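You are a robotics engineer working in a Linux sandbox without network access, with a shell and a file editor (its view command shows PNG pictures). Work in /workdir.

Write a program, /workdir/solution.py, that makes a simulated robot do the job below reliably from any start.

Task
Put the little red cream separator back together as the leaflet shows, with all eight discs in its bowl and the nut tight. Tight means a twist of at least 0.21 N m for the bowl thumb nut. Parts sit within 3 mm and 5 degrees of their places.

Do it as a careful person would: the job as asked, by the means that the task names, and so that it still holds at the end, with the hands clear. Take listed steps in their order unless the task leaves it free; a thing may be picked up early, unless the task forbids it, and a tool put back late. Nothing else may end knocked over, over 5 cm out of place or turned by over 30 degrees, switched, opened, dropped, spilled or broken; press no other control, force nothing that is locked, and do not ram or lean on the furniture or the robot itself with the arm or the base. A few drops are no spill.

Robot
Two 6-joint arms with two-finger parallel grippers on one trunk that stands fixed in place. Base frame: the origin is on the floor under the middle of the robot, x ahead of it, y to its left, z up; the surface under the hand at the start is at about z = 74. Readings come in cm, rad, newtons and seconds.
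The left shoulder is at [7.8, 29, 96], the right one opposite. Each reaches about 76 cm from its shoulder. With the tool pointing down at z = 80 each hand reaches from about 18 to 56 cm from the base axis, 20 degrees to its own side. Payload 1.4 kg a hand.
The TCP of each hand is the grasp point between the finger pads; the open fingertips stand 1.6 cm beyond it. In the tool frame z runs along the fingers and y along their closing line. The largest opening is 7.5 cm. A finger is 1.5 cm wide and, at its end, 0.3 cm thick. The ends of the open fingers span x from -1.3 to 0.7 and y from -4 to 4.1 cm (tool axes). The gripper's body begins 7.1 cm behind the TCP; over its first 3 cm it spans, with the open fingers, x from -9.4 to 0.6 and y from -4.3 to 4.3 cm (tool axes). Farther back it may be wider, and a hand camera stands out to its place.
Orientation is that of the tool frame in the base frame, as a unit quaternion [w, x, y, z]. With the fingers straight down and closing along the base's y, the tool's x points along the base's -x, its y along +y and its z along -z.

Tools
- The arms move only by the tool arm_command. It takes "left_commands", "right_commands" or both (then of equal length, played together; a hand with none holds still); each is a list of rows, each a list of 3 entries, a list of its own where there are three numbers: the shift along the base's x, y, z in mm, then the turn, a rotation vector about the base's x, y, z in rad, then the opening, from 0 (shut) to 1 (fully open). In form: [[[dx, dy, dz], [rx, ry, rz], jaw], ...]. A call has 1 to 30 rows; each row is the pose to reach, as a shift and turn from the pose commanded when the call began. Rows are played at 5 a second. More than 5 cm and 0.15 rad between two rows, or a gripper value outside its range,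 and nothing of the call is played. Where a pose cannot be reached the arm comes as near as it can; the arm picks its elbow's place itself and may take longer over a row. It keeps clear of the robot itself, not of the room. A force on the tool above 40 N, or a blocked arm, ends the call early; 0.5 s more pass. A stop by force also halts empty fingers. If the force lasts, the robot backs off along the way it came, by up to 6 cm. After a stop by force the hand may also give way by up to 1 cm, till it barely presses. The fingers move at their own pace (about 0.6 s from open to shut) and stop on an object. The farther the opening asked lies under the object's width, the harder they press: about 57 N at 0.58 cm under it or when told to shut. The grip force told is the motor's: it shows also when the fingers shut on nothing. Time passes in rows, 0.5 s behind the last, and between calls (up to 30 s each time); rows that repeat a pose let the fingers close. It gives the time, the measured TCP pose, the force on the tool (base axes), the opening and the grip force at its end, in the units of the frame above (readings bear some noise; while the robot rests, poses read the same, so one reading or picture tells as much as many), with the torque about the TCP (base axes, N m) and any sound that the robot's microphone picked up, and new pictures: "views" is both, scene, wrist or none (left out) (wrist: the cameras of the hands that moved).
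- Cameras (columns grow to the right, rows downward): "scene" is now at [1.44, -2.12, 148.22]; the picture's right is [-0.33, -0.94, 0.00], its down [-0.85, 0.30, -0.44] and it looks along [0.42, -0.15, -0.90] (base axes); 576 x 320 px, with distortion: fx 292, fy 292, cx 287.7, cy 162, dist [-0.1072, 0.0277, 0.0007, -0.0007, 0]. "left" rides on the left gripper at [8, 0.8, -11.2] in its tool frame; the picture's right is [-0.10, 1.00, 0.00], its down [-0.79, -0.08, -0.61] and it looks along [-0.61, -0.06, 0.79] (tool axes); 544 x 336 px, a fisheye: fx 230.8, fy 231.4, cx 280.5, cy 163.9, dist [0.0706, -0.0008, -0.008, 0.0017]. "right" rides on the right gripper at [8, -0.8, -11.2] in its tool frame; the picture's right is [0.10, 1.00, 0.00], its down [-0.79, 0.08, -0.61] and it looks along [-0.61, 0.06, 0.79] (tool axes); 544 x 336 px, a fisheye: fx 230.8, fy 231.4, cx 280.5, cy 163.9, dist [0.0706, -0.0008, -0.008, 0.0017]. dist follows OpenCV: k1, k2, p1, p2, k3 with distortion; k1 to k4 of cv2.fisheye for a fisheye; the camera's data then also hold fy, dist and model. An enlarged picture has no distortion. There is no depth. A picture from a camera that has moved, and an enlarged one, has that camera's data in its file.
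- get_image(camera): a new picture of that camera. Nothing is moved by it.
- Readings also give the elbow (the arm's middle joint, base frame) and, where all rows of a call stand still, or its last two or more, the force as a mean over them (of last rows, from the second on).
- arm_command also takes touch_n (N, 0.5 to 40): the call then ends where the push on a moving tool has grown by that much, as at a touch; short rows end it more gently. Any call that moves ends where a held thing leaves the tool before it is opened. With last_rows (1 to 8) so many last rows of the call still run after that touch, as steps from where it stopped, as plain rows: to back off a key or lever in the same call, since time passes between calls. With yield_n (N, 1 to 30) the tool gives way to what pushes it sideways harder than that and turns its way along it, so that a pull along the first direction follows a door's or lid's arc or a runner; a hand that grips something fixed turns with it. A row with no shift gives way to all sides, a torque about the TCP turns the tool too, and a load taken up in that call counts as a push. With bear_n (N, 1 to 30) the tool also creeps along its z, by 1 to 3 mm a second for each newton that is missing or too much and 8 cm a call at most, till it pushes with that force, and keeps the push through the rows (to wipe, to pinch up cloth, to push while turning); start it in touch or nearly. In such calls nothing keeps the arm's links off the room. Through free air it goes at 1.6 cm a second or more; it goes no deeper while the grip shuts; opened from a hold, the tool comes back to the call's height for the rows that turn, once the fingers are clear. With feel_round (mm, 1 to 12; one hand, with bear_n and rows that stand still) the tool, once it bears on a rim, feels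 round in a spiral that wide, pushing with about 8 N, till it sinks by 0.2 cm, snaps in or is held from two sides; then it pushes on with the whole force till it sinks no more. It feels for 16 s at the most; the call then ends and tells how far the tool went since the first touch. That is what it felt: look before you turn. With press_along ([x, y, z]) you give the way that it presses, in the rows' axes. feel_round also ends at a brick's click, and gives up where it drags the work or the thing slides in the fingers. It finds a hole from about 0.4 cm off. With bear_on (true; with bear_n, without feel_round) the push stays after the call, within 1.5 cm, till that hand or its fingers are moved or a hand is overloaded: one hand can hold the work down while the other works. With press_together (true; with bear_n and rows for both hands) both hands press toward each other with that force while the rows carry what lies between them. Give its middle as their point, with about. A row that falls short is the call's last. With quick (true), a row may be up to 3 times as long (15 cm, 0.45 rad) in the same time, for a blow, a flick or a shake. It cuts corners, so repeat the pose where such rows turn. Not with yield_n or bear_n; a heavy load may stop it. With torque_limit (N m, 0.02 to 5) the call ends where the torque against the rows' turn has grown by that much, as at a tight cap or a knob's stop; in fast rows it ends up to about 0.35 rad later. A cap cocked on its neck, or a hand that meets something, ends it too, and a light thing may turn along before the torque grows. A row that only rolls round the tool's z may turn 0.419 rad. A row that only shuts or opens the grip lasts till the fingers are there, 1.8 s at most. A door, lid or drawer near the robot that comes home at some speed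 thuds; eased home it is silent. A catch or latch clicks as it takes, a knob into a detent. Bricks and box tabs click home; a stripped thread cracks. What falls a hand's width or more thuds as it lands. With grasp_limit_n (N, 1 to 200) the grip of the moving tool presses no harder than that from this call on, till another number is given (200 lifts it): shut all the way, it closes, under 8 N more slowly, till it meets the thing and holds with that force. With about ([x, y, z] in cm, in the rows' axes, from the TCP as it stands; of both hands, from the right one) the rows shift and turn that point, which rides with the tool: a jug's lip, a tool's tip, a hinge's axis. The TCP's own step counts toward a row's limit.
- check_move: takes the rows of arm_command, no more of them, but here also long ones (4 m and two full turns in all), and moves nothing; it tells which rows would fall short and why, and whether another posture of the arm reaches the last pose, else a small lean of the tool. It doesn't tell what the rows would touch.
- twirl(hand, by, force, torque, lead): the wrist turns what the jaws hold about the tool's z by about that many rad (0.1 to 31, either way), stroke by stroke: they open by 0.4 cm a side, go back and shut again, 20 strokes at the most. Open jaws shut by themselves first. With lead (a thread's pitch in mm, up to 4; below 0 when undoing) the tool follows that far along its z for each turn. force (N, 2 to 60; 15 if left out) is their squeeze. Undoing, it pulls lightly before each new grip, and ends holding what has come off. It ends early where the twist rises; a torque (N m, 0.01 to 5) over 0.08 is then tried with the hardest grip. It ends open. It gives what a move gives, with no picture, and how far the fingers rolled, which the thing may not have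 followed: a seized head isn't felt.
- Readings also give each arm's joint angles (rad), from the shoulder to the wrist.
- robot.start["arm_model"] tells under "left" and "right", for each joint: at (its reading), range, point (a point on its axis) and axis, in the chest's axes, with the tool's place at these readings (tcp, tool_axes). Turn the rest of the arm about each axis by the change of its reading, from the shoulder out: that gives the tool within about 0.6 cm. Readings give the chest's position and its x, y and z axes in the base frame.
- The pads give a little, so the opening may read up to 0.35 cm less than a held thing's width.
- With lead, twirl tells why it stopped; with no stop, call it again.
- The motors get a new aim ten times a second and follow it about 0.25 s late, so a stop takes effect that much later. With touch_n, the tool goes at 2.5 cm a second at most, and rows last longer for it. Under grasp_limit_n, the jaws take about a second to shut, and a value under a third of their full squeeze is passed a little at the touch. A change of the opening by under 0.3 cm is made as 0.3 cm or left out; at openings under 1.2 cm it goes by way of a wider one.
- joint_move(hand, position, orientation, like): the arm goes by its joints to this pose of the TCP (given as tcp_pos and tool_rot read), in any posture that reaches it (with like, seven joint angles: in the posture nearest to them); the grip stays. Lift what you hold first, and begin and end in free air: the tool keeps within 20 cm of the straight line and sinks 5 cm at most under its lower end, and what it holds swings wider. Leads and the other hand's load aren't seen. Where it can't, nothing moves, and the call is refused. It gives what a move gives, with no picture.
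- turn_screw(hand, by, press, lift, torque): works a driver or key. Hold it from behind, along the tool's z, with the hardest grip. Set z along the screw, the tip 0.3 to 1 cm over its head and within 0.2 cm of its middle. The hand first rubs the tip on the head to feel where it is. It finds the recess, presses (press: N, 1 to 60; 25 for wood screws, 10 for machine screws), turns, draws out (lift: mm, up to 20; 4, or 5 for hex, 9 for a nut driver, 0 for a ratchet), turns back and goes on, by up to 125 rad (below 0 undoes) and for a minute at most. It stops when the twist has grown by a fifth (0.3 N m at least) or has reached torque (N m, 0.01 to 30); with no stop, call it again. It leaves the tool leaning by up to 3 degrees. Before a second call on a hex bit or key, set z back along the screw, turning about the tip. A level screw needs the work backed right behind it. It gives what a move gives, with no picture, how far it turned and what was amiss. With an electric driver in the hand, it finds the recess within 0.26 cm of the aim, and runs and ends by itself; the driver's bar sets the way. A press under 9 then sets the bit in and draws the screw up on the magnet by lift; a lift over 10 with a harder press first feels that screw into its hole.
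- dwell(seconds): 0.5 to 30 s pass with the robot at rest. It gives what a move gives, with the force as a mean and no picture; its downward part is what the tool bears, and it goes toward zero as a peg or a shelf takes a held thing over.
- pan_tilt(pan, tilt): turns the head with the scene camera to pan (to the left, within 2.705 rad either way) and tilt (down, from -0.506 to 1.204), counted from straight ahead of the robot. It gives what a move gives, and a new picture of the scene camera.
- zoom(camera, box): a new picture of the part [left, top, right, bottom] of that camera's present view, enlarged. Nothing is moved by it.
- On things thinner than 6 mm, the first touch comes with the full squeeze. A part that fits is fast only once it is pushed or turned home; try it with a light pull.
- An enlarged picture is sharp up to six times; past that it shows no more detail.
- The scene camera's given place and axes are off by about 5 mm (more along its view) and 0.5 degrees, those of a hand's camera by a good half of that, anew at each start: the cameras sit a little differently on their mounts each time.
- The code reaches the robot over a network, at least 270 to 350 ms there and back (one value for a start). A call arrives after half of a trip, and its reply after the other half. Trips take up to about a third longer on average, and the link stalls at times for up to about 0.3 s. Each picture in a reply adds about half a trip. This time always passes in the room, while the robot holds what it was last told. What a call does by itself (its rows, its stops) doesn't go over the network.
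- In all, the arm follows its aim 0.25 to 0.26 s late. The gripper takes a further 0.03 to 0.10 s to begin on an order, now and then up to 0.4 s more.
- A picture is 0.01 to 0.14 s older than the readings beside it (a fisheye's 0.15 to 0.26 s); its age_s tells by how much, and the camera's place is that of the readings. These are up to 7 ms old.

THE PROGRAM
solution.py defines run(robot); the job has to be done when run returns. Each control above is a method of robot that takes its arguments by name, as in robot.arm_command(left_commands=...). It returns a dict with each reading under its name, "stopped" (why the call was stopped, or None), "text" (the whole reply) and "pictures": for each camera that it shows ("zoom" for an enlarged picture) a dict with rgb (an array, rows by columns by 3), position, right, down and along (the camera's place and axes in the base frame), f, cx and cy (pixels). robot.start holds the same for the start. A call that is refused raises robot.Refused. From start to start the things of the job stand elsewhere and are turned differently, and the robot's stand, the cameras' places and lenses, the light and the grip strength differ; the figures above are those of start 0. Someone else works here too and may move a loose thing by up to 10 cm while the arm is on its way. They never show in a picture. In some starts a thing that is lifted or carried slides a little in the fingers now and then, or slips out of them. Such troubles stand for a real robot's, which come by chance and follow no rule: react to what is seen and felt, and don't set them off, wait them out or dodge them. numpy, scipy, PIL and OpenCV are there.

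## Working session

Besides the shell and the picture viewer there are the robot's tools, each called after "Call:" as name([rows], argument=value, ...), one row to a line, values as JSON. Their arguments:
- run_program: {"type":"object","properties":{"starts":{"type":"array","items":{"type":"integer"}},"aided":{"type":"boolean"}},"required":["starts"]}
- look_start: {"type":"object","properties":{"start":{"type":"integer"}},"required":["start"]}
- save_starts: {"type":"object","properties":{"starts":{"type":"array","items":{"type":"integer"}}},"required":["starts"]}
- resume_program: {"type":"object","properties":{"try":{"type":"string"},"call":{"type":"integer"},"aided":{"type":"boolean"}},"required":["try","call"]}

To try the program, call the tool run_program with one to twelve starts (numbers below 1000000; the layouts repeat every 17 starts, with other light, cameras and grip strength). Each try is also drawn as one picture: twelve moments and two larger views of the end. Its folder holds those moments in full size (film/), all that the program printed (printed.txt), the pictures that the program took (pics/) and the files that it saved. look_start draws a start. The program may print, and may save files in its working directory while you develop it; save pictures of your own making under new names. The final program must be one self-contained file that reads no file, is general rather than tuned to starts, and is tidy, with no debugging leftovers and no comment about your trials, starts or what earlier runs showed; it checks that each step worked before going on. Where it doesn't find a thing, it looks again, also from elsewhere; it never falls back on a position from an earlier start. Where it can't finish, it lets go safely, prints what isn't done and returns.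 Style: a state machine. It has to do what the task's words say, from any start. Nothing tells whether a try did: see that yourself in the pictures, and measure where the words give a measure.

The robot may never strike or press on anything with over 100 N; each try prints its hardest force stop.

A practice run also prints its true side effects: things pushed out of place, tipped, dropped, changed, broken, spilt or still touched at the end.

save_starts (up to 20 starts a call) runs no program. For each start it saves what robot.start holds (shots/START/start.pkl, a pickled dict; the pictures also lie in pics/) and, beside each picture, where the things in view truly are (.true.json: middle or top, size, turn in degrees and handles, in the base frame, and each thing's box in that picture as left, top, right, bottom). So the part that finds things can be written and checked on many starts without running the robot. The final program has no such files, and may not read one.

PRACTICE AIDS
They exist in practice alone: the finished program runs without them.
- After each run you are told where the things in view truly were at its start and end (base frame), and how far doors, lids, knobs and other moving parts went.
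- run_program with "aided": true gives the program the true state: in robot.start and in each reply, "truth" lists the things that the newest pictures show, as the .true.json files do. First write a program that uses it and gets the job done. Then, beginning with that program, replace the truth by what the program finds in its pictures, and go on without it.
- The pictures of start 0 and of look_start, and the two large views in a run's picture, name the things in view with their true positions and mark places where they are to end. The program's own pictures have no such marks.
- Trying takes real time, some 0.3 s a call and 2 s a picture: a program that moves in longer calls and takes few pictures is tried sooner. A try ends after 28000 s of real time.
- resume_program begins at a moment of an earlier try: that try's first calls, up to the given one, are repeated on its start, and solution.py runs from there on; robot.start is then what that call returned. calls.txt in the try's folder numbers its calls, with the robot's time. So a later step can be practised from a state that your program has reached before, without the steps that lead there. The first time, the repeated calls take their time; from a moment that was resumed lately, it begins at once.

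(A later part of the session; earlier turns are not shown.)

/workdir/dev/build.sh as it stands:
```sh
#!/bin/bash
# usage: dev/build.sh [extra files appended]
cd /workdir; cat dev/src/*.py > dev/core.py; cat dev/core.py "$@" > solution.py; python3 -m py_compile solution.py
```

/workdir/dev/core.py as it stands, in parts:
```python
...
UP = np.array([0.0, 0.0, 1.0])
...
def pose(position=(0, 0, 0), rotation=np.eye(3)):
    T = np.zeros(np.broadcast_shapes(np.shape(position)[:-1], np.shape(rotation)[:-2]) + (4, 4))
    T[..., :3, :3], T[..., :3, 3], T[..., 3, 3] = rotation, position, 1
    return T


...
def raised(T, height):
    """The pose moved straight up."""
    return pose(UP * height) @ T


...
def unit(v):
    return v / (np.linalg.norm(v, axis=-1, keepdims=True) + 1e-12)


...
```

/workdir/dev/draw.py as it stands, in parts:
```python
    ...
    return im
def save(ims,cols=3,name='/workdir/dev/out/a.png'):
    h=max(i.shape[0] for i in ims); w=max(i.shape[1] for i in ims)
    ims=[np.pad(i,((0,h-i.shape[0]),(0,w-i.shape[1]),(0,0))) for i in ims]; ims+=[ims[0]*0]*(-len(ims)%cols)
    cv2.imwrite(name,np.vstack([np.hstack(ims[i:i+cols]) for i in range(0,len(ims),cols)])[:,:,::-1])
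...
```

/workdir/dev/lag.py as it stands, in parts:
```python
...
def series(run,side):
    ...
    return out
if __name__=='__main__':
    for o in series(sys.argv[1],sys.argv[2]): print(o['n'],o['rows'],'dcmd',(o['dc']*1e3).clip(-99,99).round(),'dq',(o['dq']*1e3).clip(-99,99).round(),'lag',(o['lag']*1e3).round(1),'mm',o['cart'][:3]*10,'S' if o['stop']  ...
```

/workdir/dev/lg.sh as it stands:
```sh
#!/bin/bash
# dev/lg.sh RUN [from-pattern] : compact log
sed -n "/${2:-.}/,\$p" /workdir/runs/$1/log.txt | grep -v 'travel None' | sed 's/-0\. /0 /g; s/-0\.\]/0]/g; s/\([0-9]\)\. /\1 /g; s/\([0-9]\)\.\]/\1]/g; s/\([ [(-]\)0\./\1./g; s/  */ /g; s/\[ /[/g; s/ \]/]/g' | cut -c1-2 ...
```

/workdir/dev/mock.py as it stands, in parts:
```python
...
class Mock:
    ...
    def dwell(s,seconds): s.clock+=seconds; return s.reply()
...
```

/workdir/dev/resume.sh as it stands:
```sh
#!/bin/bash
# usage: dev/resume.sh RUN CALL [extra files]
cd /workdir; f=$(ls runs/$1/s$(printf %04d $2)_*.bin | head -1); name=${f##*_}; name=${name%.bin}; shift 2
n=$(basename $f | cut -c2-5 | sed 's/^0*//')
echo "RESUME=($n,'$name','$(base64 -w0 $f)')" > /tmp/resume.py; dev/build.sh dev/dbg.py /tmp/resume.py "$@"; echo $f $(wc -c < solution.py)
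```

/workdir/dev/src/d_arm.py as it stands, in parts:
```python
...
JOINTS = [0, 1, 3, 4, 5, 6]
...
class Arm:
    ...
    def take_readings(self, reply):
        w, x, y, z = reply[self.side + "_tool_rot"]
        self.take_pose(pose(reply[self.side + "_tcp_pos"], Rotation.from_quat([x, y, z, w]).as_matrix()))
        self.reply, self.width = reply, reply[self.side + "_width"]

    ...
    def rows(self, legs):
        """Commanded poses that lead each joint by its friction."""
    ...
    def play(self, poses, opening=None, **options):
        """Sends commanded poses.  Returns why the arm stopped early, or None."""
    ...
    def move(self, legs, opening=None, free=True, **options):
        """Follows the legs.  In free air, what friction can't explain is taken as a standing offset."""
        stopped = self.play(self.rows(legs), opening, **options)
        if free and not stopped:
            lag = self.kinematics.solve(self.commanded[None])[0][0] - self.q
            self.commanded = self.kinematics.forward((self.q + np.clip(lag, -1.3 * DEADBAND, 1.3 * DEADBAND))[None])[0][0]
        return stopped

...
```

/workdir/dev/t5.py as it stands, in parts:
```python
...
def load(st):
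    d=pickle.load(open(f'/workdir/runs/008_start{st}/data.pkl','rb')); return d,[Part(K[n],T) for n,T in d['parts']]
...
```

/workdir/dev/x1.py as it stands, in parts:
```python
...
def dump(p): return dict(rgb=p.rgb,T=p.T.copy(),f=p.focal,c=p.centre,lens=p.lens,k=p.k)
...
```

Call:
run_program(starts=[0,4,9,13], aided=true)

```text
start 0: the program ran to its end; ended at 127 s after 44 calls; force stops 0; side effects: skimmer ring is still touched; picture: runs/018_start0/film.png
truly, at the start (base frame, cm): separator stand middle [41.0, -10.0, 79.4], turned -90.0 degrees; bowl base middle [49.5, 3.0, 80.0], turned -90.0 degrees; bowl ring middle [50.0, 11.5, 76.1], turned -90.0 degrees; cone disc middle [27.0, 3.5, 76.7], turned -90.0 degrees; cone disc middle [27.0, 11.5, 76.7], turned -90.0 degrees; cone disc middle [27.0, 19.5, 76.7], turned -90.0 degrees; cone disc middle [27.0, 27.5, 76.7], turned -90.0 degrees; cone disc middle [34.5, 3.5, 76.7], turned -90.0 degrees; cone disc middle [34.5, 11.5, 76.7], turned -90.0 degrees; cone disc middle [34.5, 19.5, 76.7], turned -90.0 degrees; cone disc middle [34.5, 27.5, 76.7], turned -90.0 degrees; dividing disc middle [42.2, 11.5, 77.2], turned -90.0 degrees; bowl hood middle [48.5, 29.8, 77.9], turned -52.0 degrees; skim milk spout middle [28.5, -28.0, 77.5], turned -90.0 degrees; cream spout middle [40.5, -28.0, 77.0], turned -90.0 degrees; float chamber middle [25.1, -46.7, 77.0], turned -132.0 degrees
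truly, at the end (base frame, cm): separator stand middle [41.0, -10.0, 79.4], turned -90.0 degrees; bowl base middle [41.0, -9.9, 86.2], turned -102.0 degrees; bowl ring middle [40.8, -9.8, 85.9], turned -51.0 degrees; cone disc middle [27.0, 3.5, 76.7], turned -90.0 degrees; cone disc middle [27.0, 11.5, 76.7], turned -90.0 degrees; cone disc middle [27.0, 19.5, 76.7], turned -90.0 degrees; cone disc middle [27.0, 27.5, 76.7], turned -90.0 degrees; cone disc middle [34.5, 3.5, 76.7], turned -90.0 degrees; cone disc middle [34.5, 11.5, 76.7], turned -90.0 degrees; cone disc middle [34.5, 19.5, 76.7], turned -90.0 degrees; cone disc middle [34.5, 27.5, 76.7], turned -90.0 degrees; dividing disc middle [42.2, 11.5, 77.2], turned -90.0 degrees; bowl hood middle [48.5, 29.8, 77.9], turned -52.0 degrees; skim milk spout middle [28.5, -28.0, 77.5], turned -90.0 degrees; cream spout middle [40.5, -28.0, 77.0], turned -90.0 degrees; float chamber middle [25.1, -46.7, 77.0], turned -132.0 degrees
FAILURE the bowl ring is not seen in the hand | step 1 real 474 s

start 4: the program ran to its end; ended at 116 s after 57 calls; force stops 0; side effects: none; picture: runs/018_start4/film.png
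truly, at the start (base frame, cm): separator stand middle [46.0, -10.0, 79.4], turned -90.0 degrees; bowl base middle [54.5, 3.0, 80.0], turned -90.0 degrees; bowl ring middle [55.0, 11.5, 76.1], turned -90.0 degrees; cone disc middle [32.0, 3.5, 76.7], turned -90.0 degrees; cone disc middle [32.0, 11.5, 76.7], turned -90.0 degrees; cone disc middle [32.0, 19.5, 76.7], turned -90.0 degrees; cone disc middle [32.0, 27.5, 76.7], turned -90.0 degrees; cone disc middle [39.5, 3.5, 76.7], turned -90.0 degrees; cone disc middle [39.5, 11.5, 76.7], turned -90.0 degrees; cone disc middle [39.5, 19.5, 76.7], turned -90.0 degrees; cone disc middle [39.5, 27.5, 76.7], turned -90.0 degrees; dividing disc middle [47.2, 11.5, 77.2], turned -90.0 degrees; bowl hood middle [50.8, 30.3, 77.9], turned -15.0 degrees; skim milk spout middle [33.5, -28.1, 77.5], turned -90.0 degrees; cream spout middle [45.5, -28.1, 77.0], turned -90.0 degrees; float chamber middle [31.8, -47.6, 77.0], turned -5.0 degrees
truly, at the end (base frame, cm): separator stand middle [46.0, -10.0, 79.4], turned -90.0 degrees; bowl base middle [46.1, -10.0, 86.2], turned -102.0 degrees; bowl ring middle [54.9, 11.5, 76.1], turned -89.0 degrees; cone disc middle [32.0, 3.5, 76.7], turned -90.0 degrees; cone disc middle [32.0, 11.5, 76.7], turned -90.0 degrees; cone disc middle [32.0, 19.5, 76.7], turned -90.0 degrees; cone disc middle [32.0, 27.5, 76.7], turned -90.0 degrees; cone disc middle [39.5, 3.5, 76.7], turned -90.0 degrees; cone disc middle [39.5, 11.5, 76.7], turned -90.0 degrees; cone disc middle [39.5, 19.5, 76.7], turned -90.0 degrees; cone disc middle [39.5, 27.5, 76.7], turned -90.0 degrees; dividing disc middle [47.2, 11.5, 77.2], turned -90.0 degrees; bowl hood middle [50.8, 30.3, 77.9], turned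 -15.0 degrees; skim milk spout middle [33.5, -28.1, 77.5], turned -90.0 degrees; cream spout middle [45.5, -28.1, 77.0], turned -90.0 degrees; float chamber middle [31.8, -47.6, 77.0], turned -5.0 degrees
FAILURE the bowl ring is not seen in the hand | step 1 real 443 s

start 9: the program ran to its end; ended at 119 s after 38 calls; force stops 0; side effects: skimmer ring is still touched; picture: runs/018_start9/film.png
truly, at the start (base frame, cm): separator stand middle [41.0, -20.0, 79.4], turned -90.0 degrees; bowl base middle [49.5, -7.0, 80.0], turned -90.0 degrees; bowl ring middle [50.0, 1.5, 76.1], turned -90.0 degrees; cone disc middle [27.0, -6.5, 76.7], turned -90.0 degrees; cone disc middle [27.0, 1.5, 76.7], turned -90.0 degrees; cone disc middle [27.0, 9.5, 76.7], turned -90.0 degrees; cone disc middle [27.0, 17.5, 76.7], turned -90.0 degrees; cone disc middle [34.5, -6.5, 76.7], turned -90.0 degrees; cone disc middle [34.5, 1.5, 76.7], turned -90.0 degrees; cone disc middle [34.5, 9.5, 76.7], turned -90.0 degrees; cone disc middle [34.5, 17.5, 76.7], turned -90.0 degrees; dividing disc middle [42.2, 1.5, 77.2], turned -90.0 degrees; bowl hood middle [49.8, 15.4, 77.9], turned 11.0 degrees; skim milk spout middle [28.5, -38.0, 77.5], turned -90.0 degrees; cream spout middle [40.5, -38.0, 77.0], turned -90.0 degrees; float chamber middle [28.1, -66.4, 76.8], turned -1.0 degrees
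truly, at the end (base frame, cm): separator stand middle [41.0, -20.0, 79.4], turned -90.0 degrees; bowl base middle [41.0, -20.0, 86.2], turned -107.0 degrees; bowl ring middle [41.0, -20.1, 85.9], turned -167.0 degrees; cone disc middle [27.0, -6.5, 76.7], turned -90.0 degrees; cone disc middle [27.0, 1.5, 76.7], turned -90.0 degrees; cone disc middle [27.0, 9.5, 76.7], turned -90.0 degrees; cone disc middle [27.0, 17.5, 76.7], turned -90.0 degrees; cone disc middle [34.5, -6.5, 76.7], turned -90.0 degrees; cone disc middle [34.5, 1.5, 76.7], turned -90.0 degrees; cone disc middle [34.5, 9.5, 76.7], turned -90.0 degrees; cone disc middle [34.5, 17.5, 76.7], turned -90.0 degrees; dividing disc middle [42.2, 1.5, 77.2], turned -90.0 degrees; bowl hood middle [49.8, 15.4, 77.9], turned 11.0 degrees; skim milk spout middle [28.5, -38.0, 77.5], turned -90.0 degrees; cream spout middle [40.5, -38.0, 77.0], turned -90.0 degrees; float chamber middle [28.1, -66.4, 76.8], turned -1.0 degrees
FAILURE the bowl ring is not seen in the hand | step 1 real 451 s

start 13: the program ran to its end; ended at 128 s after 62 calls; force stops 0; side effects: skimmer ring is still touched; picture: runs/018_start13/film.png
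truly, at the start (base frame, cm): separator stand middle [45.4, -5.1, 79.4], turned -90.0 degrees; bowl base middle [54.0, 7.8, 80.0], turned -90.0 degrees; bowl ring middle [54.6, 16.3, 76.1], turned -90.0 degrees; cone disc middle [31.6, 8.5, 76.7], turned -90.0 degrees; cone disc middle [31.6, 16.5, 76.7], turned -90.0 degrees; cone disc middle [31.7, 24.5, 76.7], turned -90.0 degrees; cone disc middle [31.7, 32.5, 76.7], turned -90.0 degrees; cone disc middle [39.1, 8.4, 76.7], turned -90.0 degrees; cone disc middle [39.1, 16.4, 76.7], turned -90.0 degrees; cone disc middle [39.2, 24.4, 76.7], turned -90.0 degrees; cone disc middle [39.2, 32.4, 76.7], turned -90.0 degrees; dividing disc middle [46.8, 16.3, 77.2], turned -90.0 degrees; bowl hood middle [59.1, 31.4, 77.9], turned 123.0 degrees; skim milk spout middle [32.8, -23.1, 77.5], turned -90.0 degrees; cream spout middle [44.8, -23.2, 77.0], turned -90.0 degrees; float chamber middle [31.6, -45.1, 77.0], turned 180.0 degrees
truly, at the end (base frame, cm): separator stand middle [45.4, -5.1, 79.4], turned -90.0 degrees; bowl base middle [45.4, -5.1, 86.2], turned -114.0 degrees; bowl ring middle [45.0, -4.9, 86.0], turned -43.0 degrees; cone disc middle [31.6, 8.5, 76.7], turned -90.0 degrees; cone disc middle [31.6, 16.5, 76.7], turned -90.0 degrees; cone disc middle [31.7, 24.5, 76.7], turned -90.0 degrees; cone disc middle [39.1, 8.4, 76.7], turned -90.0 degrees; cone disc middle [39.1, 16.4, 76.7], turned -90.0 degrees; cone disc middle [39.2, 24.4, 76.7], turned -90.0 degrees; cone disc middle [39.2, 32.4, 76.7], turned -90.0 degrees; dividing disc middle [46.8, 16.3, 77.2], turned -90.0 degrees; bowl hood middle [59.1, 31.4, 77.9], turned 123.0 degrees; skim milk spout middle [32.8, -23.1, 77.5], turned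 -90.0 degrees; cream spout middle [44.8, -23.2, 77.0], turned -90.0 degrees; float chamber middle [31.6, -45.1, 77.0], turned 180.0 degrees; float middle [55.3, -18.2, 76.1], turned -90.0 degrees
FAILURE the bowl ring is not seen in the hand | step 1 real 513 s
```

```bash
cd /workdir; for s in 0 4 9 13; do echo "#### $s"; dev/lg.sh 018_start$s 'step 0' | cut -c1-170; done
```

```text
#### 0
== step 0 bowl base right cost .8 tilt 25 at [49.29 3.17 74.9]
 [14 53s] approach fit(.60/349 [-.42 .38 .57] [.6 -.3 .1]) T[.24 -.18 .2] t0 y-90.0
 [16 58s] descend False [-.06 .07 .02] [-.1 0 0] F[4 2 1] g0
 [16 58s] at grip [.06 -.07 -.02] [.1 0 0]
 [17 60s] closed 1.32 F[0 0 2] g36
 [18 63s] lifted 1.32 F[9 6 -1] g36
 [20 68s] measure fit(.60/354 [-.03 .04 -.06] [0 .2 -.1]) fit(.52/297 [-.12 -.08 -.06] [-.2 -.1 0]) T[.31 -.06 -.01] t0 y-102.0
 [22 71s] measure fit(.62/299 [0 .04 -.02] [0 .2 -.1]) fit(.53/297 [0 0 0] [0 -.1 0]) T[.3 -.05 -.06] t0 y-102.0
 [24 75s] aim [.12 -.03 -.28] [.2 .2 0] [.03 .06 .11] [0 -.1 0]
 [25 77s] descend False [-.05 .04 .39] [.3 0 .1] F[1 0 3] g36
 [25 77s] inserted -.01 F[1 0 3] g36
 [28 81s] verify fit(.53/349 [-.04 .03 .07] [.4 -.6 0]) [0 .05 .08] [.4 -.6 0] T[.31 -.03 -.06] t0 y-102.0 z[81.3, 91.0]
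== step 1 bowl ring left cost 2.1 tilt 25 at [49.63 11.72 75.9]
 [36 107s] approach fit(.72/184 [-.77 .08 -.25] [.4 .6 .2]) T[.42 -.22 .02] t0 y-90.0
 [38 111s] descend False [-.09 .03 -.08] [-.1 0 -.1] F[0 0 0] g0
 [38 111s] at grip [.09 -.03 .08] [.1 0 .1]
 [39 115s] closed 2.69 F[1 0 0] g11
 [40 117s] lifted 2.69 F[-4 0 -1] g10
 [42 122s] measure fit(.75/285 [-.12 -.11 .07] [-.1 .1 0]) fit(.63/317 [.02 .05 -.01] [-.5 .6 0]) fit(.79/177 [.04 -.08 -.12] [-.1 -.4 .1]) T[.22 .07 .03] t1 y-51.0
 [44 126s] measure fit(.68/294 [.01 -.14 .13] [0 -.2 .3]) fit(.65/278 [0 .02 -.01] [-.1 .2 0]) fit(.21/145 [-.48 .53 -.49] [15.3 12.1 .5]) T[.21 .07 .06] t0 y-51.0
FAILURE the bowl ring is not seen in the hand
#### 4
== step 0 bowl base left cost 2.1 tilt 30 at [54.85 3.67 74.97]
 [13 42s] approach fit(.70/350 [-.26 .16 -.19] [.3 .7 .1]) T[-.32 -.67 .12] t0 y-90.0
 [15 47s] descend False [.05 .02 .01] [-.3 -.1 .2] F[0 0 2] g0
 [15 47s] at grip [-.05 -.02 -.01] [.3 .1 -.2]
 [16 50s] closed 1.34 F[0 0 0] g36
 [17 52s] lifted 1.34 F[-2 1 -3] g36
 [19 56s] measure fit(.67/348 [0 -.03 .07] [-.1 .1 0]) fit(.64/294 [-.04 .02 .04] [0 0 0]) T[-.29 -.61 -.02] t0 y-102.0
 [21 59s] measure fit(.68/309 [-.05 .01 -.02] [.1 .1 0]) fit(.66/294 [0 0 0] [0 -.1 0]) T[-.29 -.55 -.05] t0 y-101.0
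 [24 63s] aim [-.22 -.29 .04] [-.2 .2 0] [.06 -.19 .25] [-.3 -.2 0]
 [25 65s] descend True [-.25 .39 1.74] [.9 .7 0] F[-10 9 -5] g37
 [25 65s] inserted 1.34 F[-10 9 -5] g37
 [25 65s] setback does not go onto its seat
 [27 66s] measure fit(.72/304 [-.01 .02 -.05] [0 .1 0]) fit(.67/294 [0 .01 0] [-.1 -.1 0]) T[-.25 -.65 -.05] t2 y-102.0
 [29 70s] aim [.54 -.56 -.07] [-1.2 -1.2 0] [.03 0 .29] [-.2 -.3 0]
 [30 70s] measure fit(.70/314 [.01 0 .03] [0 0 0]) fit(.66/294 [0 0 0] [0 0 0]) T[-.28 -.57 0] t0 y-102.0
 [30 70s] aim [.03 0 .28] [-.2 -.3 0] [.03 0 .28] [-.2 -.3 0]
 [31 72s] descend True [-.18 .17 1.82] [.7 .8 0] F[1 -1 -1] g36
 [31 72s] inserted 1.42 F[1 -1 -1] g36
 [31 72s] setback does not go onto its seat
 [35 75s] measure fit(.68/303 [-.01 0 -.01] [0 0 0]) fit(.65/294 [0 0 0] [0 .1 0]) T[-.26 -.61 -.02] t1 y-102.0
 [35 75s] aim [.07 -.05 -.24] [-.4 -.5 0] [.07 -.05 -.24] [-.4 -.5 0]
 [36 77s] descend True [-.19 .19 2.36] [.9 1 0] F[0 -1 -1] g36
 [36 77s] inserted 1.96 F[0 -1 -1] g36
 [36 77s] setback does not go onto its seat
 [38 78s] measure fit(.71/308 [-.01 .02 -.02] [0 0 0]) fit(.67/294 [-.01 0 0] [0 -.1 0]) T[-.24 -.61 .03] t2 y-102.0
 [40 82s] aim [.46 -.42 .11] [-1.2 -1.3 0] [-.05 .08 -.01] [.2 .1 0]
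 [41 82s] measure fit(.68/310 [0 -.01 .02] [0 0 0]) fit(.65/294 [0 0 0] [0 .1 0]) T[-.33 -.63 -.07] t0 y-102.0
 [41 82s] aim [-.04 .07 .01] [.2 0 0] [-.04 .07 .01] [.2 0 0]
 [42 85s] descend False [0 .01 .39] [-.4 -.3 0] F[8 -8 1] g36
 [42 85s] inserted -.01 F[8 -8 1] g36
 [45 89s] verify fit(.69/348 [.05 -.03 -.01] [-.1 0 0]) [.04 -.02 0] [0 0 0] T[-.23 -.56 .02] t0 y-102.0 z[81.3, 91.0]
== step 1 bowl ring left cost 4.1 tilt 30 at [55.2 12.21 75.9]
 [47 98s] approach fit(.70/199 [-.25 -.09 -.02] [.4 .3 .2]) T[-.15 -.7 .02] t0 y-90.0
 [49 102s] descend False [-.04 .03 -.28] [0 0 .1] F[7 -1 1] g0
 [51 104s] at grip [-.12 .02 -.09] [0 .1 .1]
 [52 108s] closed 2.78 F[-2 1 1] g6
 [53 110s] lifted 2.78 F[-3 0 0] g7
 [54] SOUND heard: thud
 [54] STOP stopped in row 9 (left hand): the held thing left the tool; the commanded pose is now the measured one
 [54 114s] travel stopped in row 9 (left hand): the held thing left the tool; the commanded pose is now the measured one
 [57 115s] measure fit(.70/346 [.15 .1 -.17] [0 -.1 .1]) fit(.62/335 [.05 .09 .02] [-.1 .2 0]) fit(.17/152 [.16 -.24 -.49] [14.8 2.1 -.4]) T[.04 -.45 -18.23] t0 y-89.0
FAILURE the bowl ring is not seen in the hand
#### 9
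== step 0 bowl base right cost .0 tilt 15 at [49.92 -7.3 74.94]
 [13 60s] approach fit(.72/352 [-.05 .08 .1] [.3 .3 .1]) T[-.42 .3 .17] t0 y-90.0
 [15 65s] descend False [-.06 -.06 -.07] [0 .1 .2] F[-2 -2 0] g0
 [15 65s] at grip [.06 .06 .07] [0 -.1 -.2]
 [16 67s] closed 1.34 F[0 -1 1] g38
 [17 69s] lifted 1.34 F[-2 1 -3] g38
 [19 75s] measure fit(.69/337 [.02 .04 -.03] [.2 .1 -.3]) fit(.67/286 [-.02 0 .11] [-.3 .1 0]) T[-.37 .4 .03] t1 y-107.0
 [21 78s] measure fit(.74/322 [.01 .02 0] [.1 .1 -.1]) fit(.63/286 [-.01 0 .01] [0 -.1 0]) T[-.31 .42 .01] t1 y-107.0
 [22 80s] aim [.2 .13 -.31] [.2 .3 0] [.01 .1 .05] [.4 -.1 0]
 [23 82s] descend False [.02 .01 .42] [-.1 .5 0] F[1 1 4] g38
 [23 82s] inserted .02 F[1 1 4] g38
 [26 87s] verify fit(.68/351 [-.02 -.01 -.03] [.1 .1 0]) [-.03 -.01 -.03] [.1 0 0] T[-.31 .42 .05] t0 y-107.0 z[81.3, 91.0]
== step 1 bowl ring right cost 1.7 tilt 25 at [50.35 1.19 75.9]
 [28 95s] approach fit(.72/200 [-.01 -.04 .05] [-.1 -.1 0]) T[-.34 .32 .02] t0 y-90.0
 [30 100s] descend False [-.07 -.1 -.16] [.1 .3 0] F[0 0 1] g0
 [32 102s] at grip [0 .12 .44] [.1 0 .1]
 [33 106s] closed 2.67 F[4 2 1] g12
 [34 108s] lifted 2.67 F[6 4 0] g11
 [36 114s] measure fit(.73/280 [.03 -.02 .02] [0 .1 0]) fit(.70/322 [-.01 -.01 .03] [-.1 0 0]) fit(.81/178 [.23 .06 -.07] [-.2 -.2 .1]) T[-.45 .42 0] t1 y-167.0
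 [38 118s] measure fit(.70/305 [.02 .01 -.03] [0 0 -.1]) fit(.62/301 [-.02 -.01 .02] [.1 0 0]) fit(.10/146 [.86 -.08 .17] [.1 -3.1 -.2]) T[-.36 .43 -.01] t0 y-167.0
FAILURE the bowl ring is not seen in the hand
#### 13
== step 0 bowl base left cost .8 tilt 25 at [54.11 7.12 74.92]
 [13 42s] approach fit(.62/350 [.01 -.18 .31] [0 .3 0]) T[-.1 .69 .17] t0 y-90.0
 [15 46s] descend False [-.11 .05 -.15] [0 .2 .1] F[1 0 2] g0
 [17 48s] at grip [.08 0 .07] [-.1 -.1 .1]
 [18 50s] closed 1.33 F[-1 1 -1] g35
 [19 53s] lifted 1.33 F[-2 2 -4] g35
 [21 57s] measure fit(.61/338 [-.17 .05 -.11] [0 .6 0]) fit(.55/296 [0 0 0] [-.2 .2 0]) T[.06 .7 .04] t0 y-113.0
 [23 60s] measure fit(.64/306 [-.07 -.01 -.02] [.1 .3 0]) fit(.57/296 [0 .01 .01] [0 0 0]) T[.09 .71 -.07] t0 y-113.0
 [24 62s] aim [-.05 .08 -.19] [.1 0 0] [.03 -.01 .16] [.1 0 0]
 [25 64s] descend True [-.13 .15 1.66] [.3 .4 .1] F[-3 2 -2] g35
 [25 64s] inserted 1.26 F[-3 2 -2] g35
 [25 64s] setback does not go onto its seat
 [27 65s] measure fit(.66/319 [.01 -.02 -.02] [0 .2 0]) fit(.57/296 [-.01 .01 .01] [-.1 -.2 0]) T[.1 .65 -.01] t2 y-113.0
 [29 69s] aim [.46 -.39 .07] [-1 -1.1 0] [-.06 .05 0] [.2 0 0]
 [30 69s] measure fit(.63/306 [0 0 -.01] [0 .1 0]) fit(.57/296 [.01 0 -.01] [0 0 0]) T[.13 .69 .01] t0 y-113.0
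 [31 71s] aim [-.11 .16 -.01] [.2 .1 0] [-.01 .03 .03] [.1 .1 0]
 [32 72s] descend True [-.12 .15 1.67] [.4 .2 0] F[-2 2 -2] g36
 [32 72s] inserted 1.27 F[-2 2 -2] g36
 [32 72s] setback does not go onto its seat
 [34 74s] measure fit(.66/319 [-.01 .02 -.02] [0 .1 0]) fit(.59/296 [-.01 .01 .01] [-.1 -.2 0]) T[.09 .67 .02] t2 y-114.0
 [37 78s] aim [.55 -.36 .09] [-.9 -1.1 0] [.09 -.05 .15] [-.1 -.2 0]
 [38 78s] measure fit(.65/309 [.01 .01 -.02] [0 .1 0]) fit(.57/296 [0 -.01 0] [.1 .1 0]) T[.11 .69 -.06] t0 y-114.0
 [39 80s] aim [.1 .04 .12] [-.1 -.2 0] [.05 .04 .11] [0 -.2 0]
 [40 82s] descend True [-.21 .11 1.91] [.5 .6 0] F[0 0 -1] g35
 [40 82s] inserted 1.51 F[0 0 -1] g35
 [40 82s] setback does not go onto its seat
 [42 83s] measure fit(.65/306 [-.02 -.03 .03] [0 .1 0]) fit(.59/296 [0 0 0] [0 0 0]) T[.09 .63 -.07] t1 y-114.0
 [43 85s] aim [.44 -.28 -.29] [-.7 -.9 0] [.04 .04 .1] [-.1 -.2 0]
 [44 85s] measure fit(.65/313 [0 .02 0] [0 .1 0]) fit(.56/296 [0 0 0] [0 0 0]) T[.14 .62 -.05] t1 y-114.0
 [47 90s] aim [.03 .06 .13] [-.1 -.2 0] [-.07 .14 -.1] [.4 .4 0]
 [48 92s] descend True [-.11 .08 1.12] [.1 0 .1] F[-2 2 -2] g36
 [49 93s] descend True [-.12 .09 .67] [.2 0 .2] F[-2 3 -3] g36
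 [49 93s] inserted .27 F[-2 3 -3] g36
 [52 98s] verify fit(.62/351 [-.08 .04 .02] [-.3 -.3 0]) [-.05 .01 .01] [-.3 -.3 0] T[.11 .71 .01] t0 y-114.0 z[81.3, 91.0]
== step 1 bowl ring left cost 2.7 tilt 25 at [54.55 15.6 75.9]
 [54 106s] approach fit(.64/199 [.04 -.03 .03] [0 .2 0]) T[.03 .71 .03] t0 y-90.0
 [56 110s] descend False [.01 -.06 .08] [0 .1 -.1] F[-3 0 1] g0
 [56 110s] at grip [-.01 .06 -.08] [0 -.1 .1]
 [57 114s] closed 2.79 F[-1 0 0] g5
 [58 116s] lifted 2.68 F[0 0 -1] g11
 [60 123s] measure fit(.70/293 [.05 .11 -.01] [0 .1 0]) fit(.64/316 [0 .04 .02] [-.1 .1 0]) fit(.69/169 [.13 -.16 -.31] [-.5 -1 -.2]) T[-.14 .96 .14] t0 y-43.0
 [62 127s] measure fit(.62/313 [-.13 0 -.07] [.1 .3 0]) fit(.59/281 [0 0 -.01] [0 .1 0]) fit(.12/144 [-.37 .32 -.87] [11 11.7 -.1]) T[-.23 1.03 .1] t1 y-43.0
FAILURE the bowl ring is not seen in the hand
```

```bash
cd /workdir/dev; for r in 012 013 014 015 016; do ls ../runs/${r}_start0/rec.pkl 2>/dev/null; done; python3 - <<'E'
from lag import *
for run in ['015_start0','016_start0']:
    try: st,REC=pickle.load(open(f'/workdir/runs/{run}/rec.pkl','rb'))
    except Exception as e: print(e); continue
    print(run,len(REC))
    prev=None
    for n,name,k,r in REC[:70]:
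        if 'left_joint angles' not in r: continue
        q=np.array(r['left_joint angles'])[JOINTS]; rows=k.get('left_commands')
        print(n,name[:5],len(rows) if rows else '',np.round(rows[-1][0],1) if rows else '',round(rows[-1][2],2) if rows else '',[a for a in k if 'comm' not in a],'dq',((q-prev)*1e3).round().astype(int) if prev is not None else '',r['left_tcp_pos'])
        prev=q
E
```

```text
../runs/015_start0/rec.pkl
../runs/016_start0/rec.pkl
015_start0 53
34 arm_c    [] dq  [25.79, 46.87, 103.83]
35 arm_c    [] dq [0 0 0 0 0 0] [25.78, 46.88, 103.83]
36 arm_c 18 [  78.2 -311.3  -27.3] 1.0 [] dq [1176  295 -189   42 -110 -422] [33.64, 15.89, 101.18]
39 arm_c 10 [   9.9 -156.2    5.3] 1.0 [] dq [ 360  196 -221 -195  266  759] [34.61, 0.36, 101.86]
41 arm_c 21 [ 157.6  104.1 -212.8] 1.0 [] dq [ -391   626  -190  -108  -316 -1494] [50.41, 10.53, 80.74]
43 arm_c 7 [ -7.    3.6 -33. ] 1.0 [] dq [   1   30   85 -105    3    9] [49.71, 10.81, 77.41]
44 arm_c 1 [ 1.4 -0.3  3.1] 1.0 [] dq [-1  2 -7  9  0 -2] [49.73, 10.94, 77.48]
45 arm_c 1 [ 2.7 -3.6  1.2] 1.0 [] dq [ 3  0 -7 -6  2  2] [49.96, 10.61, 77.6]
46 arm_c 1 [-2.4  3.3 -0.8] 1.0 [] dq [ -2  -2  21 -12   0  -2] [49.7, 10.85, 77.21]
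47 arm_c 2 [0. 0. 0.] 0.0 ['grasp_limit_n'] dq [  0  -2 -10  11   2  -2] [49.85, 10.88, 77.53]
49 arm_c 5 [ 1.  -0.7 24. ] 0.0 [] dq [  2 -26 -30  64   1   0] [49.72, 10.85, 79.47]
51 arm_c 4 [ -2.5   1.  -24.9] 0.0 [] dq [ -2  24  24 -54   0   2] [49.74, 10.85, 77.72]
52 arm_c 2 [-0. -0.  0.] 1.0 [] dq [ 0  0  9 -9  0  0] [49.72, 10.92, 77.52]
53 arm_c 5 [ 2. -2. 25.] 1.0 [] dq [ -1 -22 -38  65  -3  -2] [49.81, 10.92, 79.46]
54 arm_c 5 [ -1.9   1.4 -26. ] 1.0 [] dq [  1  24  28 -58   0   2] [49.83, 10.8, 77.69]
55 arm_c 1 [-0.1 -0.4 -1.3] 1.0 [] dq [ 2  5  0 -3  0  0] [49.81, 10.73, 77.53]
56 arm_c 2 [0. 0. 0.] 0.0 ['grasp_limit_n'] dq [ 0  0  7 -9  0  7] [49.71, 10.8, 77.31]
58 arm_c 5 [ 3.6  0.7 27.4] 0.0 [] dq [ -3 -29 -32  65   0  -7] [49.78, 10.9, 79.38]
60 arm_c 4 [ -2.7  -0.5 -23.9] 0.0 [] dq [  3  12  40 -65   0   2] [49.8, 10.72, 77.94]
61 arm_c 2 [0. 0. 0.] 1.0 [] dq [ 0  7 -5  4  3  0] [49.76, 10.79, 77.73]
62 arm_c 4 [ 1.2  0.4 20.7] 1.0 [] dq [ -5 -23 -28  55  -3  -2] [49.78, 10.96, 79.32]
63 arm_c 4 [ -1.7   1.1 -25.9] 1.0 [] dq [  3  35  19 -54   2   0] [49.8, 10.85, 77.33]
64 arm_c 1 [ 0.2 -2.6  3.8] 1.0 [] dq [ 4  0 -1  4  0  2] [49.75, 10.7, 77.42]
65 arm_c 2 [ 0. -0.  0.] 0.0 ['grasp_limit_n'] dq [-2 -3  3 -4 -4 -4] [49.78, 10.65, 77.51]
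67 arm_c 5 [ 2.2  1.9 24.3] 0.0 [] dq [ -5 -23 -35  67   0   4] [49.83, 10.93, 79.34]
69 dwell    ['seconds'] dq [ 2 -2  0  0  0  0] [49.85, 10.84, 79.39]
71 arm_c 4 [ -2.   -1.3 -21.7] 0.0 [] dq [  3  14  30 -58   4  -2] [49.91, 10.63, 78.07]
72 arm_c 2 [ 0. -0.  0.] 1.0 [] dq [ 2  0  9 -9  1  0] [49.8, 10.74, 77.84]
73 arm_c 4 [ 1.8  0.3 22.4] 1.0 [] dq [  0 -26 -18  49  -3   0] [49.66, 10.73, 79.43]
74 arm_c 16 [-29.5  -0.9   5.3] 0.21 [] dq [  21 -115  161  -54    0   26] [47.17, 10.74, 80.7]
76 dwell    ['seconds'] dq [ 1  0 -2  4  0  0] [47.13, 10.71, 80.69]
78 arm_c 7 [ -0.9   1.  -31.4] 0.21 [] dq [  2  54  35 -84   3  -2] [47.04, 10.68, 77.62]
79 arm_c 1 [ 0.6  2.6 -0.9] 0.21 [] dq [-3  0  3 -2 -1 -1] [47.03, 10.91, 77.55]
80 arm_c 2 [0. 0. 0.] 0.0 ['grasp_limit_n'] dq [ 0  0  7 -7  0  0] [46.94, 10.96, 77.37]
82 arm_c 5 [ 2.9 -0.  26.5] 0.0 [] dq [ -2 -28 -33  66   3   3] [47.04, 11.03, 79.31]
84 arm_c 4 [ -2.4   0.  -23.1] 0.0 [] dq [  2  19  30 -57   0   2] [47.03, 10.95, 77.85]
85 arm_c 2 [0. 0. 0.] 0.21 [] dq [-2 -1  7 -7  0 -7] [47.0, 11.03, 77.71]
86 arm_c 5 [ 1.2 -1.5 22.4] 0.21 [] dq [  2 -21 -30  59  -2   5] [46.96, 10.98, 79.28]
016_start0 59
34 arm_c    [] dq  [25.79, 46.88, 103.83]
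35 arm_c    [] dq [0 0 0 0 0 0] [25.78, 46.88, 103.83]
36 dwell    ['seconds'] dq [0 0 0 0 0 0] [25.79, 46.88, 103.83]
37 dwell    ['seconds'] dq [ 0  0  0  0 -2  0] [25.79, 46.88, 103.83]
38 dwell    ['seconds'] dq [0 0 0 0 0 0] [25.79, 46.88, 103.83]
39 arm_c    [] dq [0 0 0 0 0 0] [25.79, 46.88, 103.83]
40 arm_c    [] dq [0 0 0 0 0 0] [25.79, 46.88, 103.83]
41 arm_c    [] dq [0 0 0 0 0 0] [25.79, 46.88, 103.83]
42 arm_c    [] dq [0 0 0 0 0 0] [25.79, 46.88, 103.83]
43 dwell    ['seconds'] dq [0 0 0 0 0 0] [25.79, 46.88, 103.83]
44 dwell    ['seconds'] dq [0 0 0 0 0 0] [25.79, 46.88, 103.83]
45 dwell    ['seconds'] dq [0 0 0 0 0 0] [25.79, 46.88, 103.83]
46 arm_c    [] dq [0 0 0 0 0 0] [25.79, 46.88, 103.83]
47 arm_c    [] dq [0 0 0 0 0 0] [25.79, 46.88, 103.83]
48 arm_c    [] dq [0 0 0 0 0 0] [25.79, 46.88, 103.83]
49 arm_c    [] dq [0 0 0 0 0 0] [25.78, 46.88, 103.83]
50 dwell    ['seconds'] dq [0 0 0 0 0 0] [25.79, 46.88, 103.83]
51 dwell    ['seconds'] dq [0 0 0 0 0 0] [25.79, 46.88, 103.83]
52 dwell    ['seconds'] dq [0 0 0 0 0 0] [25.79, 46.88, 103.83]
53 arm_c    [] dq [0 0 0 0 0 0] [25.79, 46.88, 103.83]
54 arm_c    [] dq [0 0 0 0 0 0] [25.79, 46.88, 103.83]
55 arm_c    [] dq [0 0 0 0 0 0] [25.79, 46.88, 103.83]
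56 arm_c    [] dq [0 0 0 0 0 0] [25.79, 46.88, 103.83]
57 dwell    ['seconds'] dq [0 0 0 0 0 0] [25.79, 46.88, 103.83]
58 dwell    ['seconds'] dq [0 0 0 0 0 0] [25.79, 46.88, 103.83]
59 dwell    ['seconds'] dq [0 0 0 0 0 0] [25.79, 46.88, 103.83]
60 arm_c    [] dq [0 0 0 0 0 0] [25.79, 46.88, 103.83]
61 arm_c    [] dq [0 0 0 0 0 0] [25.79, 46.88, 103.83]
62 arm_c    [] dq [0 0 0 0 0 0] [25.78, 46.88, 103.83]
63 arm_c    [] dq [0 0 0 0 0 0] [25.78, 46.88, 103.83]
64 arm_c    [] dq [0 0 0 0 0 0] [25.79, 46.88, 103.83]
65 arm_c    [] dq [ 0  0  0  0  0 -2] [25.79, 46.88, 103.83]
66 arm_c    [] dq [0 0 0 0 0 0] [25.79, 46.88, 103.83]
67 arm_c    [] dq [0 0 0 0 0 0] [25.79, 46.88, 103.83]
68 arm_c    [] dq [0 0 0 0 0 0] [25.79, 46.88, 103.83]
69 arm_c    [] dq [0 0 0 0 0 0] [25.79, 46.88, 103.83]
70 arm_c    [] dq [0 0 0 0 0 0] [25.79, 46.88, 103.83]
71 arm_c    [] dq [0 0 0 0 0 0] [25.79, 46.88, 103.83]
72 arm_c    [] dq [0 0 0 0 0 0] [25.79, 46.88, 103.83]
73 arm_c    [] dq [0 0 0 0 0 0] [25.79, 46.88, 103.83]
74 arm_c    [] dq [0 0 0 0 0 0] [25.79, 46.88, 103.83]
75 arm_c    [] dq [0 0 0 0 0 0] [25.79, 46.88, 103.84]
76 arm_c    [] dq [ 0 -1  0  0  0  0] [25.79, 46.88, 103.84]
77 arm_c    [] dq [0 0 0 0 0 0] [25.79, 46.88, 103.84]
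78 arm_c    [] dq [0 0 0 0 0 0] [25.79, 46.88, 103.84]
79 arm_c    [] dq [0 0 0 0 0 0] [25.79, 46.88, 103.84]
80 arm_c    [] dq [0 0 0 0 0 0] [25.79, 46.88, 103.84]
81 arm_c    [] dq [0 0 0 0 0 0] [25.79, 46.88, 103.84]
82 arm_c    [] dq [0 0 0 0 0 0] [25.79, 46.88, 103.84]
83 arm_c    [] dq [0 0 0 0 0 0] [25.79, 46.88, 103.84]
84 arm_c    [] dq [0 0 0 0 0 0] [25.79, 46.88, 103.84]
85 arm_c    [] dq [0 0 0 0 0 0] [25.79, 46.88, 103.84]
86 arm_c    [] dq [0 0 0 0 0 0] [25.79, 46.88, 103.84]
87 arm_c    [] dq [0 0 0 0 0 0] [25.79, 46.88, 103.84]
88 arm_c    [] dq [0 0 0 0 0 0] [25.79, 46.88, 103.84]
89 arm_c    [] dq [0 0 0 0 0 0] [25.79, 46.88, 103.84]
90 arm_c    [] dq [0 0 0 0 0 0] [25.79, 46.88, 103.84]
91 arm_c    [] dq [0 0 0 0 0 0] [25.79, 46.88, 103.84]
92 arm_c    [] dq [0 0 0 0 0 0] [25.79, 46.89, 103.84]
```

```bash
cd /workdir; ls runs/018_start13/*.bin; cat > dev/x3.py <<'E'
def HOOK(job,state):
    a=job.arm; K=a.kinematics
    a.move([(raised(a.tool,4.5),True,1.0)],free=False)
    out=unit((a.read[:3,3]-a.turret)*[1,1,0]); side=np.cross(UP,out)
    def go(v,rows=1):
        T=a.commanded; a.play([pose(np.array(v)*(k+1)/rows)@T for k in range(rows)])
    def hold(n=2):
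        for _ in range(n): go((0,0,0))
    hold(2)
    for v in (-1,-1,-1,1,1,1): go(UP*v,2); hold(2)
    job.arm.take_readings(job.robot.dwell(seconds=2))
    for v in [-.15]*12+[.15]*12: go(UP*v)
    for v in [.1]*8+[-.1]*12: go(out*v)
    for v in [.1]*6+[-.1]*8: go(side*v)
    for v in (-1,-1,-1,1,1,1): go(UP*v,6); hold(1)
    return None
E
dev/resume.sh 018_start13 22 dev/x3.py
```

```text
runs/018_start13/s0006_0_choose.bin
runs/018_start13/s0011_0_choose.bin
runs/018_start13/s0013_0_grasp.bin
runs/018_start13/s0020_0_align.bin
runs/018_start13/s0022_0_aim.bin
runs/018_start13/s0024_0_insert.bin
runs/018_start13/s0026_0_aim.bin
runs/018_start13/s0031_0_insert.bin
runs/018_start13/s0033_0_aim.bin
runs/018_start13/s0039_0_insert.bin
runs/018_start13/s0041_0_aim.bin
runs/018_start13/s0047_0_insert.bin
runs/018_start13/s0049_0_release.bin
runs/018_start13/s0051_0_verify.bin
runs/018_start13/s0052_1_choose.bin
runs/018_start13/s0054_1_grasp.bin
runs/018_start13/s0059_1_align.bin
runs/018_start13/s0061_1_aim.bin
runs/018_start13/s0022_0_aim.bin 354962
```

Call:
resume_program(try="018_start13", call=22, aided=true)

```text
start 13: the program ran to its end; ended at 166 s after 92 calls; force stops 0; side effects: skimmer bowl is still touched; picture: runs/019_start13/film.png
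truly, at the start (base frame, cm): separator stand middle [45.4, -5.1, 79.4], turned -90.0 degrees; bowl base middle [54.0, 7.8, 80.0], turned -90.0 degrees; bowl ring middle [54.6, 16.3, 76.1], turned -90.0 degrees; cone disc middle [31.6, 8.5, 76.7], turned -90.0 degrees; cone disc middle [31.6, 16.5, 76.7], turned -90.0 degrees; cone disc middle [31.7, 24.5, 76.7], turned -90.0 degrees; cone disc middle [31.7, 32.5, 76.7], turned -90.0 degrees; cone disc middle [39.1, 8.4, 76.7], turned -90.0 degrees; cone disc middle [39.1, 16.4, 76.7], turned -90.0 degrees; cone disc middle [39.2, 24.4, 76.7], turned -90.0 degrees; cone disc middle [39.2, 32.4, 76.7], turned -90.0 degrees; dividing disc middle [46.8, 16.3, 77.2], turned -90.0 degrees; bowl hood middle [59.1, 31.4, 77.9], turned 123.0 degrees; skim milk spout middle [32.8, -23.1, 77.5], turned -90.0 degrees; cream spout middle [44.8, -23.2, 77.0], turned -90.0 degrees; float chamber middle [31.6, -45.1, 77.0], turned 180.0 degrees
truly, at the end (base frame, cm): separator stand middle [45.4, -5.1, 79.4], turned -90.0 degrees; bowl base middle [45.2, -4.9, 93.0], turned -113.0 degrees; bowl ring middle [54.6, 16.3, 76.1], turned -90.0 degrees; cone disc middle [31.6, 8.5, 76.7], turned -90.0 degrees; cone disc middle [31.6, 16.5, 76.7], turned -90.0 degrees; cone disc middle [31.7, 24.5, 76.7], turned -90.0 degrees; cone disc middle [31.7, 32.5, 76.7], turned -90.0 degrees; cone disc middle [39.1, 8.4, 76.7], turned -90.0 degrees; cone disc middle [39.1, 16.4, 76.7], turned -90.0 degrees; cone disc middle [39.2, 24.4, 76.7], turned -90.0 degrees; cone disc middle [39.2, 32.4, 76.7], turned -90.0 degrees; dividing disc middle [46.8, 16.3, 77.2], turned -90.0 degrees; bowl hood middle [59.1, 31.4, 77.9], turned 123.0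 degrees; skim milk spout middle [32.8, -23.1, 77.5], turned -90.0 degrees; cream spout middle [44.8, -23.2, 77.0], turned -90.0 degrees; float chamber middle [31.6, -45.1, 77.0], turned 180.0 degrees
done | step 0 real 497 s
```

```bash
cd /workdir/dev; cat > x3p.py <<'E'
from lag import *
import matplotlib; matplotlib.use('Agg'); import matplotlib.pyplot as plt
st,R0=pickle.load(open('/workdir/runs/018_start13/rec.pkl','rb')); _,R1=pickle.load(open('/workdir/runs/019_start13/rec.pkl','rb'))
pickle.dump((st,R0[:22]+R1),open('/workdir/runs/019_start13/rec_all.pkl','wb'))
import lag
src=open('lag.py').read().replace('rec.pkl','rec_all.pkl').split("if __name__")[0]; exec(src)
S=[o for o in series('019_start13','left') if o['n']>=20]
qc=np.array([o['lag']+o['q'] for o in S]); q=np.array([o['q'] for o in S]); qp=np.array([o['qp'] for o in S]); n=[o['n'] for o in S]
fig,ax=plt.subplots(6,1,figsize=(13,11),sharex=True)
for j in range(5):
    ax[j].plot(n,(qc[:,j]-qc[3,j])*1e3,'k.-',lw=.5); ax[j].plot(n,(qp[:,j]-qc[3,j])*1e3,'r.-',lw=.5); ax[j].grid(); ax[j].set_ylabel('j%d'%(j+1))
c=np.array([o['cart'][:3]*10 for o in S]); out=unit(np.array([39,-35,0.])); sd=np.cross(UP,out)
ax[5].plot(n,c@out,'.-',label='radial'); ax[5].plot(n,c@sd,'.-',label='side'); ax[5].plot(n,c[:,2],'.-',label='z'); ax[5].legend(); ax[5].grid()
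plt.tight_layout(); plt.savefig('out/a.png',dpi=85); print(q[3])
E
python3 x3p.py
```

```text
Traceback (most recent call last):
  File "/workdir/dev/x3p.py", line 2, in <module>
    import matplotlib; matplotlib.use('Agg'); import matplotlib.pyplot as plt
    ^^^^^^^^^^^^^^^^^
ModuleNotFoundError: No module named 'matplotlib'
```

View /workdir/dev/out/a.png

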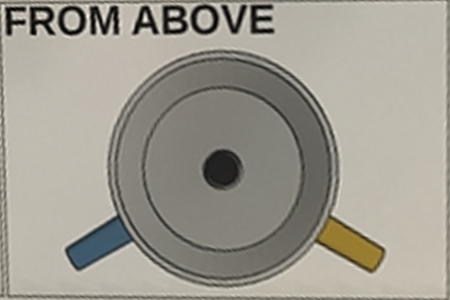

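```bash
cd /workdir/dev; cat > plot.py <<'E'
import cv2,numpy as np
COL=[(0,0,0),(0,0,255),(255,0,0),(0,160,0),(200,0,200)]
def plot(panels,x,name='/workdir/dev/out/a.png',W=1100,H=150):
    ims=[]; x=np.array(x,float)
    for title,ys in panels:
        im=np.full((H,W,3),255,np.uint8); lo,hi=min(np.min(y) for y in ys),max(np.max(y) for y in ys); hi+=1e-6
        X=(50+(x-x.min())/np.ptp(x)*(W-60)).astype(int); f=lambda y:(H-8-(np.array(y)-lo)/(hi-lo)*(H-16)).astype(int)
        st=min(s for s in(.5,1,2,5,10,20,50,100,500) if (hi-lo)/s<7)
        for g in np.arange(np.ceil(lo/st)*st,hi,st): cv2.line(im,(45,int(f(g))),(W,int(f(g))),(220,220,220)); cv2.putText(im,'%g'%g,(2,int(f(g))+4),0,.35,(0,0,0))
        for a,b in zip(x,X):
            if a%5==0: cv2.line(im,(b,0),(b,H),(230,230,230)); cv2.putText(im,'%d'%a,(b,H-1),0,.3,(0,0,0))
        for y,c in zip(ys,COL):
            P=np.stack([X,f(y)],1); cv2.polylines(im,[P],False,c,1,cv2.LINE_AA); [cv2.circle(im,tuple(map(int,p)),2,c,-1) for p in P]
        cv2.putText(im,title,(55,12),0,.45,(0,0,0)); ims.append(im)
    cv2.imwrite(name,np.vstack(ims))
E
python3 - <<'E'
s=open('x3p.py').read()
s=s.replace("import matplotlib; matplotlib.use('Agg'); import matplotlib.pyplot as plt","from plot import plot")
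s=s[:s.index("fig,ax")]+'''c=np.array([o['cart'][:3]*10 for o in S]); out=unit(np.array([39,-35,0.])); sd=np.cross(UP,out)
plot([('j%d cmd(black) read(red)'%(j+1),[(qc[2:,j]-qc[3,j])*1e3,(qp[2:,j]-qc[3,j])*1e3]) for j in range(5)]+[('lag mm radial(black) side(red) z(blue)',[c[2:]@out,c[2:]@sd,c[2:,2]])],n[2:]); print(q[3])
'''
open('x3p.py','w').write(s)
E
python3 x3p.py
```

```text
[ 0.7  0.9  0.6  1.2  1.5 -0.1]
```

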